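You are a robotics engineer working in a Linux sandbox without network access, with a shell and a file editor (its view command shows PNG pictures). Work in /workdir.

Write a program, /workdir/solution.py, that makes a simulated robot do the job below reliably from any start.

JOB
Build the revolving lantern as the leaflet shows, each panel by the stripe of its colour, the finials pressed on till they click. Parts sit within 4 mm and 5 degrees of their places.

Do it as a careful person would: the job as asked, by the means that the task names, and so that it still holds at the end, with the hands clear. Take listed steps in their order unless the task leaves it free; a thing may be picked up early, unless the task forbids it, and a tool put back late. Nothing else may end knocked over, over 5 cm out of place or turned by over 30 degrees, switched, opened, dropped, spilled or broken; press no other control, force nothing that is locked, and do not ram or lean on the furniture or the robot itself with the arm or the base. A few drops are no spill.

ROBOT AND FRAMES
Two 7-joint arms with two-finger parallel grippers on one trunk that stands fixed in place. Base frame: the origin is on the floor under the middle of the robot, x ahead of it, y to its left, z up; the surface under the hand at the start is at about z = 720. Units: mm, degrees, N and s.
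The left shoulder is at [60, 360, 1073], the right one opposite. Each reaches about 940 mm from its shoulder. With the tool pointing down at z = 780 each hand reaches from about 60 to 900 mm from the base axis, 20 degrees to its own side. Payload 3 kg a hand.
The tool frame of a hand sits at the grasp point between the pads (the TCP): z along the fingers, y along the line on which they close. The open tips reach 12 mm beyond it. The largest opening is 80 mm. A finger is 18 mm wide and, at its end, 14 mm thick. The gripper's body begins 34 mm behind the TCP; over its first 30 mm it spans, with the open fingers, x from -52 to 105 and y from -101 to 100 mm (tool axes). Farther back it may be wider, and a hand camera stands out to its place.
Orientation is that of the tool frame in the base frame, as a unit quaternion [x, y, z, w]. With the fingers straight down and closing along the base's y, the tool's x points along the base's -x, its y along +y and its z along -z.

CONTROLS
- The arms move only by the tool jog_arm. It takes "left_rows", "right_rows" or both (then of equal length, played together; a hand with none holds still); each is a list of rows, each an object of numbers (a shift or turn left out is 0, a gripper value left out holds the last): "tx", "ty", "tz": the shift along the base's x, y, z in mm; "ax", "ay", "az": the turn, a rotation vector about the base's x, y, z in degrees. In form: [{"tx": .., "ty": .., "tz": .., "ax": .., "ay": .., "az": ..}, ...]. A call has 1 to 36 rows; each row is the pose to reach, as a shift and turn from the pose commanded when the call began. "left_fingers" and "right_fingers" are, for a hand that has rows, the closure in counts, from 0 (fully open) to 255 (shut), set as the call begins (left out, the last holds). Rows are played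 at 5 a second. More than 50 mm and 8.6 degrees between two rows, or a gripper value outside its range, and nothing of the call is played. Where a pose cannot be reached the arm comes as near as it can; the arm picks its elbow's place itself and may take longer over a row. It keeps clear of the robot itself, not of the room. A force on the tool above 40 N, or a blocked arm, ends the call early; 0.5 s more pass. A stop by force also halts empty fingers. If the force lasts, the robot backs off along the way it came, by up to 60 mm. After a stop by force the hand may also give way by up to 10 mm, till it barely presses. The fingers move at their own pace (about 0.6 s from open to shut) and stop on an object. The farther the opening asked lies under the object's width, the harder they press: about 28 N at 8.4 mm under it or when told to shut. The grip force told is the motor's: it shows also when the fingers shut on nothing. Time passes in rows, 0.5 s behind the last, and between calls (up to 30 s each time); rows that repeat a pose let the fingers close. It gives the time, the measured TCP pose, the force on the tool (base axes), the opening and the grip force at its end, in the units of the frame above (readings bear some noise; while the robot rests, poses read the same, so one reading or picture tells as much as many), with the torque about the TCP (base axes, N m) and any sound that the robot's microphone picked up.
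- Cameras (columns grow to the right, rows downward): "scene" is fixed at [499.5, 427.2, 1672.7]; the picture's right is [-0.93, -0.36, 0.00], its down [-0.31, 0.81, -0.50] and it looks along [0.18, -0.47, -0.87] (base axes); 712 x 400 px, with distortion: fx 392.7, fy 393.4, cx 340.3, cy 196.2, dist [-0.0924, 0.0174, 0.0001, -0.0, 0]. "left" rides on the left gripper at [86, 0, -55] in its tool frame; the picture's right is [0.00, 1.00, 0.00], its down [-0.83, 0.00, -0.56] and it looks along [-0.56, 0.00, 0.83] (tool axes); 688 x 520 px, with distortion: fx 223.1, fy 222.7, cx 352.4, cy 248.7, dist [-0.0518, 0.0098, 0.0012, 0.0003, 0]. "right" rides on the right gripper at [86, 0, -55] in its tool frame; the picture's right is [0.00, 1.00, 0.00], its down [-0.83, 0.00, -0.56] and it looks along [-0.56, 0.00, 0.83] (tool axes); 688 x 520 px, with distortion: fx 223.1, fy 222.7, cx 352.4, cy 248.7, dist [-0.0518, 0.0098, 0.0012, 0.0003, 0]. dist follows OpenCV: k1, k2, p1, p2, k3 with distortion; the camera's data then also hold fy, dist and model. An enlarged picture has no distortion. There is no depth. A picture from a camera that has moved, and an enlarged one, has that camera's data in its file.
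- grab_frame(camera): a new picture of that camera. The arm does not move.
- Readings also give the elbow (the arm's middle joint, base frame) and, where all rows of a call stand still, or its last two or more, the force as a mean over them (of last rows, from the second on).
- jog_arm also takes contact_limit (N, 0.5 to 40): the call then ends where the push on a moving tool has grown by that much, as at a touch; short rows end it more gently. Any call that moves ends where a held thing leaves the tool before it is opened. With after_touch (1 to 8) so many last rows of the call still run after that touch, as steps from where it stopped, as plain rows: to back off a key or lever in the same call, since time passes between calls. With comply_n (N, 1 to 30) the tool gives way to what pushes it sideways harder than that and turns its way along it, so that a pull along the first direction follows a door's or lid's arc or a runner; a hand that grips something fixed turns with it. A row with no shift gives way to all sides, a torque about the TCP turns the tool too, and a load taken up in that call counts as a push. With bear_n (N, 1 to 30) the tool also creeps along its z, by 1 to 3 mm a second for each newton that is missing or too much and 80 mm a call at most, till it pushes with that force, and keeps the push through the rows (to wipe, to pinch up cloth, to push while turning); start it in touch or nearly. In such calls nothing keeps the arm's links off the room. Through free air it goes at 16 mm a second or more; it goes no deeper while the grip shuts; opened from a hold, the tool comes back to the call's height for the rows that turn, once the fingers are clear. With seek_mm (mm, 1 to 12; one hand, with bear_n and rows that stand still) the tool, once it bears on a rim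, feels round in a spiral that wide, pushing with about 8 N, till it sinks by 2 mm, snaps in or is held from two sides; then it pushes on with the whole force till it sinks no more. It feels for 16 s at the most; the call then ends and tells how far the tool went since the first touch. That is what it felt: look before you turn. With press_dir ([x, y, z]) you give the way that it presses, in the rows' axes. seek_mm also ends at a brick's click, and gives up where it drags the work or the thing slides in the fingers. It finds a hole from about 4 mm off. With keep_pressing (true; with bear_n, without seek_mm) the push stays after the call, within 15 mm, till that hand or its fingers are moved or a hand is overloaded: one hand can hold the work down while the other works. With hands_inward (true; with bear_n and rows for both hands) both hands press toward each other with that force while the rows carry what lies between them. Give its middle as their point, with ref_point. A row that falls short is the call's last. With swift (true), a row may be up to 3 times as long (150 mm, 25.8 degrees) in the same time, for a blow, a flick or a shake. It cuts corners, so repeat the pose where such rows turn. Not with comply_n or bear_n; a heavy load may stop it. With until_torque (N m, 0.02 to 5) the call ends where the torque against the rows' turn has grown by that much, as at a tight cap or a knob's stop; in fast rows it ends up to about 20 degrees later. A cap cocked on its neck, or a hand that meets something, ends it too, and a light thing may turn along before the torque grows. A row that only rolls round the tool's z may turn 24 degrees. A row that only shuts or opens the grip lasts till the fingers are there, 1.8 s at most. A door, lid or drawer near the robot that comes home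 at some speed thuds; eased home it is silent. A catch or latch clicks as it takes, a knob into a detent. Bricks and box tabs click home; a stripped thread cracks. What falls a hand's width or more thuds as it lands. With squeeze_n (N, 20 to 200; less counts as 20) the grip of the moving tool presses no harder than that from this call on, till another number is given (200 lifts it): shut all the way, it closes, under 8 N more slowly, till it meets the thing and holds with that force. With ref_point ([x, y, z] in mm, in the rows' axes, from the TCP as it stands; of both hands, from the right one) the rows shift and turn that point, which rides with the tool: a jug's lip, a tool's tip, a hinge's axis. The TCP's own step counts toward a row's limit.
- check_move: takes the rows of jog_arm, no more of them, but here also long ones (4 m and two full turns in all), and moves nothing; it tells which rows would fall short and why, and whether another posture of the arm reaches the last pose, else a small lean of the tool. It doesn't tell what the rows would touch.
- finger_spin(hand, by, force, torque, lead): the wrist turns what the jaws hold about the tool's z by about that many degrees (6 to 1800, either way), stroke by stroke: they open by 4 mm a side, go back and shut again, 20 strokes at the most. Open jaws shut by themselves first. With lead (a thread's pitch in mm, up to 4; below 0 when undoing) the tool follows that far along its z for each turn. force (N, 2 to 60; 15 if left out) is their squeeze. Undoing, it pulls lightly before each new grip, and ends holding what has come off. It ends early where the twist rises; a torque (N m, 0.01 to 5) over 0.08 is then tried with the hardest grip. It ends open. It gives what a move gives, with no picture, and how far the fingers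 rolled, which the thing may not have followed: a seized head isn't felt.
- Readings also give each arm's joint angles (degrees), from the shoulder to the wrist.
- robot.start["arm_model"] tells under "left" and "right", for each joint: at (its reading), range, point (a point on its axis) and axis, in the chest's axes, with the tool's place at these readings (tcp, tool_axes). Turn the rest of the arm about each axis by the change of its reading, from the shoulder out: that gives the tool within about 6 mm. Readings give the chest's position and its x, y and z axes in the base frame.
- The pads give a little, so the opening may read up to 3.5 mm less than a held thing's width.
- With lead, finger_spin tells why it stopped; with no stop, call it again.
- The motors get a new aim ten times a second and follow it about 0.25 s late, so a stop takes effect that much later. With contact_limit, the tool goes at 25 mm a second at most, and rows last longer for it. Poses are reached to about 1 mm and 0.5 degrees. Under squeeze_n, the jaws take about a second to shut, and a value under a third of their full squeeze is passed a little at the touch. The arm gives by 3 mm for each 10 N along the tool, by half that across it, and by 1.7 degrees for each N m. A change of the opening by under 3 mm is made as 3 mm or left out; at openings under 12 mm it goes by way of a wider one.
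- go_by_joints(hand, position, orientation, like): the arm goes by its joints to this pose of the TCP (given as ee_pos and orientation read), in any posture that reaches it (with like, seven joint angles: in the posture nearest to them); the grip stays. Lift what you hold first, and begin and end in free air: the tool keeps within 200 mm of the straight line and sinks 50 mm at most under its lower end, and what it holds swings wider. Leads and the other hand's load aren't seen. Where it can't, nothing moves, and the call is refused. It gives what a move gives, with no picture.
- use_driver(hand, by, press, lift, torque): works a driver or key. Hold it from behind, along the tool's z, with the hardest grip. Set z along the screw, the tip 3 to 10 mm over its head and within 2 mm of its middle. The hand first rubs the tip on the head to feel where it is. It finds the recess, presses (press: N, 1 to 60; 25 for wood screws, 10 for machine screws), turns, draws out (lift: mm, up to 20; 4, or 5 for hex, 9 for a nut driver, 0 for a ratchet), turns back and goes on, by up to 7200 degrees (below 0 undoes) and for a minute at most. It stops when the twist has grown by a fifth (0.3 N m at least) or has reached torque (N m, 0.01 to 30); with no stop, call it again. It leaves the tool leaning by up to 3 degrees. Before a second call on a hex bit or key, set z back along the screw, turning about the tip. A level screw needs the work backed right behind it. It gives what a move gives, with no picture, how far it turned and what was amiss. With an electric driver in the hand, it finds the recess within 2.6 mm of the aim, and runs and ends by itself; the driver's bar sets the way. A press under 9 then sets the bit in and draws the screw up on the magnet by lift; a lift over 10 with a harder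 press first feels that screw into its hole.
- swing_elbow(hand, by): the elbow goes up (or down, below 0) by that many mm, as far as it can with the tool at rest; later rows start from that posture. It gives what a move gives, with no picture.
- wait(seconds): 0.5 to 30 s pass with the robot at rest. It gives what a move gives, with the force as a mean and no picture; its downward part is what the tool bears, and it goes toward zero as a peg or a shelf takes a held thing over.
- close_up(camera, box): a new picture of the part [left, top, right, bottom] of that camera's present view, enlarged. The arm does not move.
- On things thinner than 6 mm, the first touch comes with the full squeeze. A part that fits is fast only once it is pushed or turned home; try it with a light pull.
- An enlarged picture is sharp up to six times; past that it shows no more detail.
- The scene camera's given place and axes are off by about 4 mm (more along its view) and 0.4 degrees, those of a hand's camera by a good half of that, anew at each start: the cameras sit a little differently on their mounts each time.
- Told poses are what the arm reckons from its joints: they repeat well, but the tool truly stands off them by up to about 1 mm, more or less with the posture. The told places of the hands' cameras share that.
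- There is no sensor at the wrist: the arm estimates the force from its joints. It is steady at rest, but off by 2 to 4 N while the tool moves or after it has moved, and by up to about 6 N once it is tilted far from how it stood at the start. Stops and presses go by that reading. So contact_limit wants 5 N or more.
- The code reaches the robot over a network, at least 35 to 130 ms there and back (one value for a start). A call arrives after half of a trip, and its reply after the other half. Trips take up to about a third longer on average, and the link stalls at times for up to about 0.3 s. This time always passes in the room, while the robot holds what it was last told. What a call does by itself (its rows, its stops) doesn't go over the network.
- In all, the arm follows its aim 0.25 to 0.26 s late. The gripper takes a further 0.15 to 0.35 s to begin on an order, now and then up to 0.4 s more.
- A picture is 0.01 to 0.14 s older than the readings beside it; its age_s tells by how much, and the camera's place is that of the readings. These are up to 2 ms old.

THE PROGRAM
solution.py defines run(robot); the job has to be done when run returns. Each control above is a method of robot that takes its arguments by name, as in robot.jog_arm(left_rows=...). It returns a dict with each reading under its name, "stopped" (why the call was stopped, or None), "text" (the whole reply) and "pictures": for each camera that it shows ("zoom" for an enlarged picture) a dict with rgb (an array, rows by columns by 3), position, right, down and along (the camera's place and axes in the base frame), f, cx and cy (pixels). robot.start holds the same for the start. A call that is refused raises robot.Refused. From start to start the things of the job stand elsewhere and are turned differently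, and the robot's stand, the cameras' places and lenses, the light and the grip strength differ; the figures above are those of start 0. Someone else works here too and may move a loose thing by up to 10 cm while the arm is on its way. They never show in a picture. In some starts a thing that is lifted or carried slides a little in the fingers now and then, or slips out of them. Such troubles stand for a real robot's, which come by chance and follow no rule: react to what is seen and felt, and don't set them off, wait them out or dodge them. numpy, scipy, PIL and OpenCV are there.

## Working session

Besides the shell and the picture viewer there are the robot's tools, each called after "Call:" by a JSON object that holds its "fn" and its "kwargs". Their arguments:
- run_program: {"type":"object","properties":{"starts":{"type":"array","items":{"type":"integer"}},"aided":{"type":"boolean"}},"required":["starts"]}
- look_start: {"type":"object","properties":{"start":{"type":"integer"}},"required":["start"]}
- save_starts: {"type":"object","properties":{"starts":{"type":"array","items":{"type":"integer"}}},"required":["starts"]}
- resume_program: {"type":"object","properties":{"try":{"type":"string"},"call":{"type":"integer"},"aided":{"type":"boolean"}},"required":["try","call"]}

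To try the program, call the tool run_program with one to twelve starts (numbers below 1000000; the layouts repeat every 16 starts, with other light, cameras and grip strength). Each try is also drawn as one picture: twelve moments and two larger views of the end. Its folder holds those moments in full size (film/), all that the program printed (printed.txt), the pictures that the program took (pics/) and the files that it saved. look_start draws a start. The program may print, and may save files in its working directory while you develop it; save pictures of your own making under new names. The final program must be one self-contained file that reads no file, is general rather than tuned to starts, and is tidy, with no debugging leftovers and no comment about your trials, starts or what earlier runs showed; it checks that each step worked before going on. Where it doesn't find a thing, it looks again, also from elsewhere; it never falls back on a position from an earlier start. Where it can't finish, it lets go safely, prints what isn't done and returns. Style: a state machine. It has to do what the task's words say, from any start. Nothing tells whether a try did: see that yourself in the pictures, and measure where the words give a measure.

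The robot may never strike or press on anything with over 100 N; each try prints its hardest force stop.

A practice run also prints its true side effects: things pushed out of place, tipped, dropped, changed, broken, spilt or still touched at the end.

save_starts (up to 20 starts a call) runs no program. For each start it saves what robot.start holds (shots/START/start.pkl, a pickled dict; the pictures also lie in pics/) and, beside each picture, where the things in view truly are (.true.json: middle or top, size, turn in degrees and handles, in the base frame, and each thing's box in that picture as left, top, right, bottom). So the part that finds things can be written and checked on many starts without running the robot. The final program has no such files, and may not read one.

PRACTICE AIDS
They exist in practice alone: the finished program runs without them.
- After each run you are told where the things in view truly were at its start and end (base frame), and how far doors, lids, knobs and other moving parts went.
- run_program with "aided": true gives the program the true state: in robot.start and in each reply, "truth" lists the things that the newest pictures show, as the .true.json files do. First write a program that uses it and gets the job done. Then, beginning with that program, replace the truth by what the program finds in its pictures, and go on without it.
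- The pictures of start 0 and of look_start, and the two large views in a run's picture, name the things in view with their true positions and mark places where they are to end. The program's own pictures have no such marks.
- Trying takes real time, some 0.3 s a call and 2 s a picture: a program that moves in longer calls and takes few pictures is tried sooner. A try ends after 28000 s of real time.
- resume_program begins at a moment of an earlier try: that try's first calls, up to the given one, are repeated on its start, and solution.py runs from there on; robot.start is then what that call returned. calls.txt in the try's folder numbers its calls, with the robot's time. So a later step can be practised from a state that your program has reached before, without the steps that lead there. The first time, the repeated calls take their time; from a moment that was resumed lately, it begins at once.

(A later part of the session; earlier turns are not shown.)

```bash
cd /workdir; ls; wc -l src/*.py; sed -n '/DROP 1/,$p' runs/039_start76/log.txt | grep -v around | cut -c1-220 | head -120
```

```text
a.png
a.txt
b.png
dev
fin.pkl
ls_truth.py
m0.jpg
m0.png
m1.png
pics
runs
shots
solution.py
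src
start0
state.pkl
states
   211 src/a_geometry.py
   156 src/b_arm.py
   338 src/c_parts.py
   356 src/d_vision.py
   343 src/e_motion.py
   343 src/f_scene.py
   403 src/g_plan.py
   171 src/h_skills.py
   581 src/i_job.py
  2902 total
#349 PRINT Trouble: DROP 1 at [  25. -224.   99.].
#349 recover
#360 find red panel [  24.2 -210.6  194.6] tilt 16 quality 0.08
#360 find red panel [  94.2 -223.4    1.3] tilt 90 score 0.87 quality 0.88
#360 found red panel [  94.2 -223.4    1.3] tilt 90 q 0.88
#370 unblock
#370 task red panel [  94.2 -223.4    1.3] tilt 90 right c0.5 to [  67.1 -223.5    1.2] tilt 90 z [  0.   0. -10.] [  0.   0. -10.] t=643 real=134 cpu=10
#373 confirm quality 0.84 moved [-0.9 -0.5  0.8]
   #375 jog_arm stopped=stopped in row 11 (right hand): the force on the tool changed by as mu heard=None
#377 push off [32.2  0.5 -3.9] way [32.8  0.6 -0. ] F [-3.5 -0.8  5.3]
#387 find red panel [ 112.5 -224.6    1.2] tilt 90 quality 0.90
#387 found red panel [ 112.5 -224.6    1.2] tilt 90 q 0.90
#395 unblock
#395 task red panel [ 112.5 -224.6    1.2] tilt 90 right c1.1 to [  67.1 -224.4    1.1] tilt 90 z [ 2.2 -1.3 -9.7] [ 2.2 -1.3 -9.7] t=677 real=194 cpu=14
#398 confirm quality 0.90 moved [0.  0.9 0.5]
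   #400 jog_arm stopped=stopped in row 11 (right hand): the force on the tool changed by as mu heard=None
#402 push off [12.4 -1.5 -3. ] way [13.6 -0.9 -0. ] F [-2.9  0.8  5. ]
#414 find red panel [ 122.1 -226.     1.2] tilt 102 quality 0.92
#414 found red panel [ 122.1 -226.     1.2] tilt 102 q 0.92
#422 task red panel [ 122.1 -226.     1.2] tilt 102 right c25.4 to [-57.7   0.5  68.3] tilt 0 z [ 6.4  0.  -7.7] [  0.  -0. -10.] t=716 real=257 cpu=20
#425 confirm quality 0.91 moved [0.  0.1 0.4]
#428 grip width 0.00
#429 PRINT Trouble: the fingers didn't close on a red panel.
#429 recover
#440 find red panel [ 128.  -226.7    0.2] tilt 100 quality 0.91
#440 found red panel [ 128.  -226.7    0.2] tilt 100 q 0.91
#448 unblock
#448 task red panel [ 128.  -226.7    0.2] tilt 100 right c2.0 to [  64.9 -273.5   10.9] tilt 100 z [ 2.4  1.  -9.7] [ 2.4  1.  -9.7] t=760 real=316 cpu=28
#450 confirm quality 0.91 moved [-0.9 -0.2  0.6]
   #452 jog_arm stopped=stopped in row 15 (right hand): the force on the tool changed by as mu heard=None
#454 push off [ -3.9 -42.   -8.1] way [ -4.2 -42.8  -0. ] F [1.2 4.6 5.2]
#464 find red panel [ 123.9 -262.1    1. ] tilt 101 quality 0.91
#464 found red panel [ 123.9 -262.1    1. ] tilt 101 q 0.91
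#472 task red panel [ 123.9 -262.1    1. ] tilt 101 right c15.0 to [-57.7   0.5  28.3] tilt 0 z [ 4.8  0.4 -8.7] [  0.  -0. -10.] t=794 real=379 cpu=31
#475 confirm quality 0.89 moved [0.7 0.5 0.3]
   #476 jog_arm stopped=stopped in row 7 (right hand): the force on the tool changed by as muc heard=None
#478 grip width 0.00
#479 PRINT Trouble: the fingers didn't close on a red panel.
#479 recover
#489 find red panel [ 132.4 -260.7   -0.5] tilt 100 quality 0.92
#489 found red panel [ 132.4 -260.7   -0.5] tilt 100 q 0.92
#498 unblock
#498 task red panel [ 132.4 -260.7   -0.5] tilt 100 right c1.1 to [  64.  -288.7    9.4] tilt 100 z [ 2.6 -0.4 -9.7] [ 2.6 -0.4 -9.7] t=840 real=439 cpu=37
#501 confirm quality 0.91 moved [-0.7 -0.   0.3]
   #503 jog_arm stopped=stopped in row 13 (right hand): the force on the tool changed by as mu heard=None
#505 push off [-10.3 -21.9  -6.7] way [ -9.8 -22.8  -0. ] F [2.7 4.1 5.3]
#515 find red panel [ 124.1 -279.8    0.7] tilt 101 quality 0.91
#515 found red panel [ 124.1 -279.8    0.7] tilt 101 q 0.91
#523 task red panel [ 124.1 -279.8    0.7] tilt 101 right c15.5 to [-57.7   0.5  28.3] tilt 0 z [ 4.8  0.6 -8.7] [  0.  -0. -10.] t=874 real=490 cpu=40
#526 confirm quality 0.82 moved [ 0.8 -0.2 -0. ]
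   #527 jog_arm stopped=stopped in row 7 (right hand): the force on the tool changed by as muc heard=None
#529 grip width 0.00
#530 PRINT Trouble: the fingers didn't close on a red panel.
#530 recover
#540 find red panel [ 133.5 -278.9   -0.5] tilt 100 quality 0.92
#540 found red panel [ 133.5 -278.9   -0.5] tilt 100 q 0.92
#549 unblock
#549 task red panel [ 133.5 -278.9   -0.5] tilt 100 right c4.5 to [  62.2 -284.1    9.3] tilt 100 z [ 2.6  0.  -9.7] [ 2.6  0.  -9.7] t=920 real=544 cpu=45
#552 confirm quality 0.91 moved [-1.  -0.4 -0.1]
   #554 jog_arm stopped=stopped in row 13 (right hand): the force on the tool changed by as mu heard=None
#556 push off [-12.4   1.4  -6.2] way [-12.3   0.4   0. ] F [ 1.9 -0.1  3.6]
#566 find red panel [ 123.4 -278.2    0.8] tilt 101 quality 0.91
#566 found red panel [ 123.4 -278.2    0.8] tilt 101 q 0.91
#574 task red panel [ 123.4 -278.2    0.8] tilt 101 right c15.6 to [-57.7   0.5  28.3] tilt 0 z [ 4.8  0.5 -8.7] [  0.  -0. -10.] t=953 real=597 cpu=49
#577 confirm quality 0.89 moved [0.7 0.4 0.4]
#580 grip width 0.00
#581 PRINT Trouble: the fingers didn't close on a red panel.
#581 recover
#591 find red panel [ 132.4 -277.4   -0.3] tilt 100 quality 0.92
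#591 found red panel [ 132.4 -277.4   -0.3] tilt 100 q 0.92
#600 unblock
#600 task red panel [ 132.4 -277.4   -0.3] tilt 100 right c4.4 to [  62.3 -283.8    9.5] tilt 100 z [ 1.8 -1.8 -9.7] [ 1.8 -1.8 -9.7] t=998 real=664 cpu=54
#603 confirm quality 0.82 moved [-0.4 -0.9 -0.4]
   #605 jog_arm stopped=stopped in row 13 (right hand): the force on the tool changed by as mu heard=None
#607 push off [-11.6   1.4  -5.8] way [-11.8   1.    0. ] F [3.9 0.1 5.1]
#618 find red panel [ 122.5 -276.4    1.3] tilt 101 quality 0.92
#618 found red panel [ 122.5 -276.4    1.3] tilt 101 q 0.92
#627 task red panel [ 122.5 -276.4    1.3] tilt 101 right c15.4 to [-57.7   0.5  28.3] tilt 0 z [ 4.8  0.6 -8.7] [  0.  -0. -10.] t=1042 real=738 cpu=58
#630 confirm quality 0.89 moved [-0.  -0.1  0.4]
#633 grip width 0.00
#634 PRINT Trouble: the fingers didn't close on a red panel.
#634 recover
#644 find red panel [ 131.8 -275.3   -0.2] tilt 100 quality 0.92
#644 found red panel [ 131.8 -275.3   -0.2] tilt 100 q 0.92
#653 unblock
#653 PRINT Trouble: no red panel can be brought to its place.
#653 finish
#655 PRINT Not in place: red panel.
end t=1096 real=807 cpu=62
```

```bash
cd /workdir; cat src/g_plan.py
```

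```text
# ----------------------------------------------------------------------------------------------
# Planning: the places in the lantern, and the hand and grip that bring a thing to a place.
# ----------------------------------------------------------------------------------------------
PICK_RISE = 40.0           # from a grip up to where the hand comes from and goes to
PALM_ROOM, FINGER_ROOM, ARM_ROOM = 3.0, 0.8, 6.0
DRAGS = (0, 15, 30, 44, 58)
LONGEST_SLIDE = 90         # of a panel down its grooves, if the hand can't go all the way with it
PROP_TILT = 12.0           # of a panel that leans on another
NUDGE_GRIPS = tip_grips(0, 1.5, (0, 15, 30, 45), (0, -17, 17))
NUDGE_RUN_UP = 24.0        # from between the finger tips to the thing that they are to push
DRAG_LAG = 3.0             # how far a panel stays behind the fingers that bear on it
TIPPINGS = ((50, 72), (61, 52), (70, 48), (90, 30))     # slopes to tip a panel up to, and openings for them
JUTTING = 22.0             # from the board's edge to the middle of a panel that juts over it
TIPPING_OFF = 3.0          # how far past that edge the middle goes for the panel to tip over it
TIPPING_RUN_UP = 5.0       # from the finger to the edge that it is to get under
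TIPPING_DEEPER = 9.0       # how much farther over the edge the fingers go once it is raised


class Seat:
    """A place in the lantern.

    A part goes into it from straight above, for the last stretch (depth) led by the base or by
    the parts in the seats that are its guides. It is first measured higher up by hover."""

    def __init__(self, step, kind, local, depth, guides=(), hover=12.0):
        self.step, self.kind, self.local = step, kind, local
        self.depth, self.guides, self.hover = depth, guides, hover
        self.thing = None

    def entry(self, base):
        """The pose in which a part begins to go in, as the guides truly stand."""
        frame = shifted(base @ self.local, self.depth * UP)
        if not self.guides:
            return frame
        meant = np.array([apply(base @ seat.local, seat.kind.top) for seat in self.guides])
        found = np.array([apply(seat.thing.pose, seat.kind.top) for seat in self.guides])
        arms, moves = meant - meant.mean(0), found - meant
        yaw = math.degrees(np.cross(arms, moves)[:, 2].sum() / ((arms ** 2).sum() + 1))
        return shifted(frame, moves.mean(0) * (1, 1, 0)) @ flat_pose(0, 0, 0, yaw)


def lantern_seats():
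    """All the seats, in the order of the leaflet's steps and the far ones first."""
    shoulder = BASE_HEIGHT + BAR_LENGTH
    lights = [Seat(2, TEA_LIGHT, pose((0, side * WELL_OFFSET, BASE_HEIGHT - WELL_DEPTH)), WELL_DEPTH)
              for side in (1, -1)]
    spindle = Seat(3, SPINDLE, pose(UP * (BASE_HEIGHT - SPINDLE_DEPTH)), SPINDLE_DEPTH)
    carousel = Seat(4, CAROUSEL, pose(UP * (BASE_HEIGHT + CAROUSEL_LIFT)),
                    SPINDLE.top[2] - SPINDLE_DEPTH - CAROUSEL_LIFT, [spindle])
    posts = [Seat(5, POST, pose((x * POST_OFFSET, y * POST_OFFSET, BASE_HEIGHT - TENON_LENGTH)),
                  TENON_LENGTH) for x in (1, -1) for y in (1, -1)]
    panels = []
    for kind, x, y in ((RED_PANEL, 1, 0), (YELLOW_PANEL, 0, 1), (YELLOW_PANEL, 0, -1), (RED_PANEL, -1, 0)):
        local = flat_pose(x * POST_OFFSET, y * POST_OFFSET, BASE_HEIGHT, 90 * x)
        guides = [post for post in posts if post.local[:2, 3] @ (x, y) > 0]
        panels.append(Seat(6, kind, local, BAR_LENGTH, guides, PEG_LENGTH + 10))
    crown = Seat(7, CROWN, pose(UP * shoulder), PEG_LENGTH, posts)
    finials = [Seat(8, FINIAL, pose((*post.local[:2, 3], shoulder + CROWN_THICKNESS)),
                    PEG_LENGTH - CROWN_THICKNESS, [post]) for post in posts]
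    return lights + [spindle, carousel] + posts + panels + [crown] + finials


def rising(tool):
    """The way up that keeps the pads in their planes."""
    return unit(UP - tool[2, 1] * tool[:3, 1])


def backing(tool):
    """The way back along the fingers, and a little up."""
    return unit(0.15 * UP - tool[:3, 2])


class Places:
    """Poses that a thing may be taken from or put to, what each costs, and the rise from it."""

    def __init__(self, frames, costs=0.0, rises=PICK_RISE, way_out=rising):
        self.frames, self.way_out = np.array(frames).reshape(-1, 4, 4), way_out
        self.costs, self.rises = (np.broadcast_to(values, len(self.frames)) for values in (costs, rises))


class Stance:
    """A way for a hand to stand at a thing: the thing's pose, the tool's, and the opening."""

    def __init__(self, places, index, tool, opening, cost):
        self.index, self.frame, self.rise = index, places.frames[index], places.rises[index]
        self.tool, self.opening, self.cost = tool, opening, cost
        self.way_out = places.way_out(tool)
        self.above = shifted(tool, self.rise * self.way_out)
        self.posture = None            # at the pose above


class Plan:
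    def __init__(self, hand, thing, grip, pick, place):
        self.hand, self.thing, self.grip, self.pick, self.place = hand, thing, grip, pick, place
        self.cost = grip.penalty + pick.cost + place.cost
        self.support = None            # what the thing is to lean on
        self.is_nudge = False          # whether the thing is pushed and not lifted
        self.arc = []                  # the shifts of the open hand that tip the thing up


class Planner(Scene):
    """The scene, and the means to choose how to move the things in it."""

    def __init__(self, robot):
        super().__init__(robot)
        self.failures = []             # tool poses that have led to trouble

    def stance(self, hand, grip, places, solids, limit, barred):
        """The cheapest stance under a limit with room for the hand, or None.

        The places with the barred indices are left out, and those without room are added to them."""
        tools = places.frames @ grip.tool
        raised = tools + places.rises[:, None, None] * (pose(UP) - np.eye(4))
        slack = np.minimum(hand.arm.slack(tools), hand.arm.slack(raised))
        easy = tool_rotation(heading(tools[0, :3, 3] - hand.arm.shoulder), 15)
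        costs = places.costs + angles_from(easy, tools) / 70 + (np.maximum(0, 40 - slack) / 16) ** 2
        for failure in self.failures:
            near = np.linalg.norm(tools[:, :3, 3] - failure[:3, 3], axis=1) < 15
            costs += 3.0 * (near & (angles_from(failure[:3, :3], tools) < 25))
        costs[(slack < 0) | (tools[:, 2, 2] > -0.15)] = np.inf
        costs[barred] = np.inf
        left = np.flatnonzero(costs < limit)
        if not len(left):
            return None
        costs[left[gaps_at(tools[left], PALM_CORNERS, self.board.solids() + [TABLE]) < PALM_ROOM]] = np.inf
        best = None
        for i in np.argsort(costs):
            if costs[i] >= limit:
                break
            way = [shifted(tools[i], rise * places.way_out(tools[i]))
                   for rise in np.linspace(0, places.rises[i], 2 + int(places.rises[i] // 30))]
            room = least_gap(apply(way[0], PALM_SKIN), solids)
            if room >= PALM_ROOM:
                room = min(room, *(least_gap(apply(tool, PALM_SKIN), solids) for tool in way[1:]))
            widest_gap = -np.inf
            for spare in grip.spares if room >= PALM_ROOM else ():
                fingers = np.vstack([finger_skin(grip.width + spare), finger_skin(grip.width)])
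                gap = least_gap(np.vstack([apply(tool, fingers) for tool in way]), solids)
                widest_gap = max(widest_gap, gap)
                cost = costs[i] + max(0, 10 - room) / 2 + max(0, 3 - gap) + (16 - spare) / 8
                if gap >= FINGER_ROOM and cost < limit:
                    best = Stance(places, i, tools[i], grip.width + spare, cost)
                    limit = cost
                if gap > 3:
                    break
            if widest_gap < FINGER_ROOM:
                barred.append(i)
        return best

    def posed(self, hand, stance, solids, barred):
        """Finds the arm a posture for a stance, or else bars it; tells whether there is one."""
        postures = hand.arm.postures(stance.above, hand.joints)
        for posture in sorted(postures, key=lambda joints: np.abs(joints - hand.joints).sum()):
            path = hand.arm.follow(posture, [stance.tool])
            if path is not None:
                middles, radii = hand.arm.balls(path[[0, -1]])
                if min(least_gap(balls, solids, radii) for balls in middles) > ARM_ROOM:
                    stance.posture = posture
                    return True
        barred.append(stance.index)
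        return False

    def plan(self, thing, places, limit=np.inf, without=()):
        """The cheapest plan under a limit to take a thing and bring it to one of the places."""
        solids, best = self.solids(thing, *without), None
        starts = Places(thing.pose @ thing.kind.symmetries, rises=max(PICK_RISE, thing.sunk + 12))
        for grip, hand in itertools.product(thing.kind.grips, self.hands):
            no_picks, no_places = [], []
            while len(no_places) < 300:
                left = limit - grip.penalty
                pick = self.stance(hand, grip, starts, solids, left, no_picks)
                place = pick and self.stance(hand, grip, places, solids, left - pick.cost, no_places)
                if not place:
                    break
                if self.posed(hand, pick, solids, no_picks) and self.posed(hand, place, solids, no_places):
                    best = Plan(hand, thing, grip, pick, place)
                    limit = best.cost - 0.3
                    break
        return best

    def posed_stance(self, hand, grip, places, solids):
        """The cheapest stance for which the arm has a posture, or None."""
        barred = []
        while stance := self.stance(hand, grip, places, solids, np.inf, barred):
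            if self.posed(hand, stance, solids, barred):
                return stance
        return None

    def replan(self, plan, places):
        """The plan for a thing that is in the hand already, as it sits there, or None."""
        grip = Grip(inverse(plan.hand.hold), plan.grip.width, 0.0)
        place = self.posed_stance(plan.hand, grip, places, self.solids(plan.thing))
        return place and Plan(plan.hand, plan.thing, grip, plan.pick, place)

    def rim_holds(self, panel):
        """Ways to come at a fallen panel's edges: as it lies, or with a finger under a raised one.

        Each is the panel's pose as the grips count it, the grips, the pose that they are to put
        the tool from, the jaws, and the arc that tips the panel up."""
        for (edge, span, ways), half_turn, over in itertools.product(
                PANEL_RIMS, panel.kind.symmetries, (np.eye(4), panel.kind.upside_down)):
            frame = panel.pose @ half_turn @ over
            yield frame, ways, frame, Grip(np.eye(4), 3, 0.0), []
            rim = frame @ edge
            upper, inward = np.sign(rim[2, 1]), -unit(rim[:3, 2] * (1, 1, 0))
            slope = math.degrees(math.atan2(rim[2, 2], abs(rim[2, 1])))
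            for steepness, opening in TIPPINGS if slope > -8 and abs(rim[2, 0]) < 0.45 else ():
                swings = [turn((upper * (slope - steepness) * share, 0, 0)) for share in (0, 0.3, 0.6, 0.92, 1)]
                under = (shifted(rim, -TIPPING_RUN_UP * inward) @ pose((0, -1.5 * upper, 0), swings[-1])
                         @ pose((0, upper * opening / 2, TIPPING_DEEPER)))
                arc = [(TIPPING_RUN_UP + 2) * inward + span * rim[:3, :3] @ (swing @ UP - UP) for swing in swings[:-1]]
                arc.append(arc[-1] - TIPPING_DEEPER * under[:3, 2])
                if slope + 8 < steepness < 62 + slope * 0.55:
                    jaws = Grip(np.eye(4), opening, 1 + ((steepness - slope) / 30) ** 2, (0,))
                    yield frame, ways, under @ inverse(edge), jaws, arc

    def rim_plan(self, panel, places, limit=np.inf, good_enough=0.0):
        """The cheapest plan under a limit to take a fallen panel by any edge and bring it to the places."""
        others, best, ends = self.solids(panel), None, {}
        near = [solid for solid in others if solid.gap(panel.middle()[None])[0] < 330]
        for frame, ways, start, jaws, arc in sorted(self.rim_holds(panel), key=lambda hold: hold[3].penalty):
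            tools = start @ np.array([grip.tool for grip in ways])
            corners = np.vstack([PALM_CORNERS, finger_skin(jaws.width + jaws.spares[-1])[::12]])
            cramped = gaps_at(tools, corners, near) < FINGER_ROOM
            if cramped.all():
                continue
            starts = Places(tools, [grip.penalty + jaws.penalty for grip in ways], way_out=backing)
            solids = near + panel.solids() * bool(arc) + [solid.moved(pose(-shift)) for shift in arc for solid in near]
            for hand in self.hands:
                barred = list(np.flatnonzero(cramped))
                while pick := self.stance(hand, jaws, starts, solids, limit, barred):
                    grip, path = ways[pick.index], [pick.tool] + [shifted(pick.tool, shift) for shift in arc]
                    if (hand, grip) not in ends:
                        ends[hand, grip] = self.posed_stance(hand, grip, places, others)
                    place = ends[hand, grip]
                    if (place and pick.cost + place.cost < limit and self.posed(hand, pick, solids, barred)
                            and hand.arm.follow(pick.posture, path) is not None):
                        best = Plan(hand, panel, grip, pick, place)
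                        pick.frame, best.arc, best.cost = frame, arc, pick.cost + place.cost
                        limit = best.cost - 1.5
                        if limit < good_enough:
                            return best
                    barred.append(pick.index)
        return best

    def seat_places(self, seat, base, most_short=20):
        """Where a part may be let go in its seat; a panel may slide the last of the way by itself."""
        shorts = np.arange(0.0, most_short + 1 if seat.kind in PANELS else 1, 10)
        frames = [shifted(base @ seat.local, short * UP) @ seat.kind.symmetries for short in shorts]
        shorts = shorts.repeat(seat.kind.turns)
        return Places(frames, np.minimum(shorts / 4, 4 + shorts / 20), seat.depth + seat.hover - shorts)

    def free_spots(self, thing, keep_off, upright=True):
        """Places on the board for a thing, with room around it and clear of some solids.

        A lying thing may be let go with a tilt that it rights itself from. If it isn't to be
        upright, it lies with its top towards the robot."""
        xs, ys = np.meshgrid(np.arange(-140, 141, 10), np.arange(-400, 401, 10))
        points = apply(self.board.pose, np.c_[xs.ravel(), ys.ravel(), np.full(xs.size, BOARD_THICKNESS)])
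        radius = thing.kind.skin[:, 0].max()
        others = [solid for other in self.things if other not in (thing, self.board) for solid in other.solids()]
        room, away = (np.min([solid.gap(points + 12 * UP) for solid in solids], 0) - radius
                      for solids in (others, keep_off))
        reach = np.max([np.linalg.norm((points - hand.arm.shoulder)[:, :2], axis=1) for hand in self.hands], 0)
        costs = (np.maximum(0, 45 - room) / 12 + np.maximum(0, 85 - away) / 12
                 + np.maximum(0, reach - 740) / 60)
        costs[(room < 18) | (away < 45)] = np.inf
        if upright:
            leans = (0, 8, 14, 19) if tilt_of(thing.pose) > 60 else (0,)
            ways = [(flat_pose(0, 0, 1.0 + radius * math.sin(math.radians(tilt)), yaw)
                     @ pose(rotation=turn((0, tilt, 0))), (tilt / 8) ** 2)
                    for yaw in range(0, 360, 15) for tilt in leans]
        else:
            ways = [(flat_pose(0, 0, 1.0, yaw) @ thing.kind.rests[1] @ roll, abs(yaw - 180) / 30)
                    for yaw in range(90, 271, 30) for roll in thing.kind.symmetries[::thing.kind.turns // 4]]
        frames, prices = [], []
        for _ in range(12):
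            i = costs.argmin()
            for frame, price in ways if np.isfinite(costs[i]) else ():
                skin = apply(frame, thing.kind.skin[::4]) + points[i]
                if upright or min(least_gap(skin, others), least_gap(skin, keep_off) - 25) > 10:
                    frames.append(shifted(frame, points[i]))
                    prices.append(costs[i] + price)
            costs[np.linalg.norm(points - points[i], axis=1) < 35] = np.inf
        return Places(frames, prices) if frames else None

    def nudges(self, thing, keep_off):
        """Straight ways along which a thing can be pushed to more room, the best first."""
        others = [solid for other in self.things if other not in (thing, self.board) for solid in other.solids()]
        tall = keep_off + [solid for solid in others if solid.outline(0)[:, 2].max() > BOARD_TOP + 45]
        skin, bounds = thing.skin() + 2 * UP, others + self.board.solids()
        over = np.r_[thing.middle()[:2], BOARD_TOP + 45]
        on_board = inverse(self.board.pose)
        limits = np.maximum(np.abs(apply(on_board, over)[:2]), (145, 480))
        tightest, rated = min(least_gap(skin, bounds), 3.0) - 1.0, []

        def room(way):
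            headroom = min(solid.gap(over[None] + way)[0] for solid in tall)
            return min(headroom, 120) + 2 * min(least_gap(skin + way, others), 25) - np.linalg.norm(way) / 8

        for direction in circle(24):
            ways = list(itertools.takewhile(
                lambda way: least_gap(skin + way, bounds) > tightest
                and (np.abs(apply(on_board, over + way)[:2]) <= limits).all(),
                np.outer(np.arange(5, 160, 5), direction)))
            for choice in (ways[5:12], ways[12:]):
                rated += [max(((room(way), way) for way in choice), key=lambda pair: pair[0])] if choice else []
        return [way for value, way in sorted(rated, key=lambda pair: -pair[0]) if value > room(0 * UP) + 10]

    def brinks(self, panel, level):
        """Shifts of a level panel after which it juts over the board's edge or tips over the far one.

        Each comes with the pose in which the panel is left."""
        middle, outward = apply(level, panel.kind.middle), self.board.pose[:3, 0]
        x, y, z = apply(inverse(self.board.pose), middle)
        depth, width, _ = self.board.kind.solids[0].half
        steps = np.arange(-240, 241, 20)
        ends = [(x + step, side * (width - JUTTING)) for step in steps for side in (1, -1) if abs(x + step) < depth]
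        ends += [(end, y + step) for step in steps for end in (JUTTING - depth, depth + TIPPING_OFF)
                 if abs(y + step) < width]
        overhang = ((apply(level, panel.kind.skin) - middle) @ outward).max() + TIPPING_OFF
        tipping = turn(math.degrees(math.asin(BOARD_THICKNESS / overhang)) * np.cross(UP, outward))
        for end in ends:
            way = apply(self.board.pose, (*end, z)) - middle
            brink = middle - TIPPING_OFF * outward
            yield way, pose(brink + way, tipping if end[0] > depth else None) @ shifted(level, -brink)

    def panel_nudges(self, panel):
        """Runs of pushes that bare an edge of a fallen panel, and the pose that each leads to.

        One that leans goes a little way along its foot, and one that lies high a little any way."""
        frame, middle, normal = panel.pose, panel.middle(), panel.pose[:3, 1]
        if panel.skin()[:, 2].max() > BOARD_TOP + 16:
            ways = circle(12) if is_lying_panel(panel) else np.outer((1, -1), unit(np.cross(UP, normal)))
            runs = [([length * way], shifted(frame, length * way)) for length in (25, 40) for way in ways]
        else:
            levelling = aligning(normal * np.sign(normal[2]), UP)
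            frame = pose((*middle[:2], BOARD_TOP + 1.5), levelling) @ shifted(frame, -middle)
            runs = [(ways, end) for way, end in self.brinks(panel, frame)
                    for ways in ([way], [way * (0, 1, 0), way * (1, 0, 0)], [way * (1, 0, 0), way * (0, 1, 0)])
                    if 3 < np.linalg.norm(ways, axis=1).min() and np.linalg.norm(way) < 260]
        skin, chosen = apply(frame, panel.kind.skin[::2]) + UP, []
        others = [solid for solid in self.solids(panel, *self.every(FINIAL)) if solid.gap(skin).min() < 260]
        tightest = min(least_gap(skin, others), 1.0) - 1.5
        for ways, end in sorted(runs, key=lambda run: np.sum(40 + np.linalg.norm(run[0], axis=1))):
            stops = np.cumsum([0 * UP] + ways, 0)
            path = np.array([pose(point) for leg in zip(stops, stops[1:]) for point in spaced(*leg, 4)])
            if all(end is not other for _, other in chosen) and gaps_at(path, skin, others).min() > tightest:
                chosen.append((ways, end))
        return chosen

    def nudge_plan(self, thing, way):
        """The cheapest plan to move a thing along a way with the fingers shut, or None.

        They bear on a panel that lies; anything else is pushed from behind."""
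        ahead, skin = unit(way), thing.skin()
        if is_lying_panel(thing):
            start = skin[self.past_board(skin + way).max(1) < 0].mean(0) + 4 * UP
            way = way + DRAG_LAG * ahead
            options = [(start[2], yaw, 0.0) for yaw in range(0, 360, 15)]
        else:
            middle = skin[skin[:, 2] < skin[:, 2].min() + 34].mean(0)
            struck = skin[np.abs((skin - middle) @ np.cross(UP, ahead)) < 14]
            back = ((struck - middle) @ ahead).min()
            heights = struck[(struck - middle) @ ahead < back + 10, 2]
            start, way = middle + ahead * (back - NUDGE_RUN_UP), way + ahead * NUDGE_RUN_UP / 2
            options = [(z, yaw, abs(z - heights.min()) / 3 + abs(wrapped(yaw, 90)) / 8)
                       for z in BOARD_TOP + np.array((-BOARD_THICKNESS, 0, 9, 20, BASE_HEIGHT, 42))
                       for yaw in range(0, 360, 15) if heights.min() - 13 < z < heights.max() - 5]
        if not options:
            return None
        starts = Places([flat_pose(*start[:2], z, heading(ahead) + yaw) for z, yaw, _ in options],
                        [cost for *_, cost in options])
        near = [solid for solid in self.solids(thing)
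                if solid.gap(start[None] + way / 2)[0] < 220 + np.linalg.norm(way) / 2]
        swept = thing.solids() + [solid.moved(pose(-share * way)) for solid in near
                                  for share in np.linspace(0, 1, 2 + int(np.linalg.norm(way) // 18))]
        best, limit = None, np.inf
        for grip, hand in itertools.product(NUDGE_GRIPS, self.hands):
            barred = []
            while pick := self.stance(hand, grip, starts, swept, limit - grip.penalty, barred):
                end = Stance(Places(shifted(thing.pose, way)), 0, shifted(pick.tool, way), pick.opening, 0.0)
                if (self.posed(hand, pick, swept, barred)
                        and hand.arm.follow(pick.posture, [pick.tool, end.tool, end.above]) is not None):
                    best = Plan(hand, thing, grip, pick, end)
                    pick.frame, best.is_nudge, limit = thing.pose, True, best.cost - 0.3
                barred.append(pick.index)
        return best

    def leaning_places(self, panel, upright):
        """Poses in which a panel leans towards an upright one with an end jutting out past it."""
        plane = panel.kind.twin(flat_pose(*upright.pose[:3, 3], yaw_of(upright.pose)), flat_pose(0, 0, 0, -90))
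        for side, jut in itertools.product((0, 180), (-50, 50)):
            def leaning(foot):
                return plane @ flat_pose(0, 0, 1.0, side) @ pose((jut, foot, 0), turn((PROP_TILT, 0, 0)))

            edge = spaced((-52, -1.5, 117), (52, -1.5, 117), 4)
            for foot in np.arange(40.0, 15.0, -0.5):
                if least_gap(apply(leaning(foot), edge), upright.solids()) < 1.0:
                    frame = leaning(foot + 0.5)
                    if least_gap(apply(frame, panel.kind.skin), self.solids(panel, upright, self.board)) > 1:
                        yield frame
                    break
```

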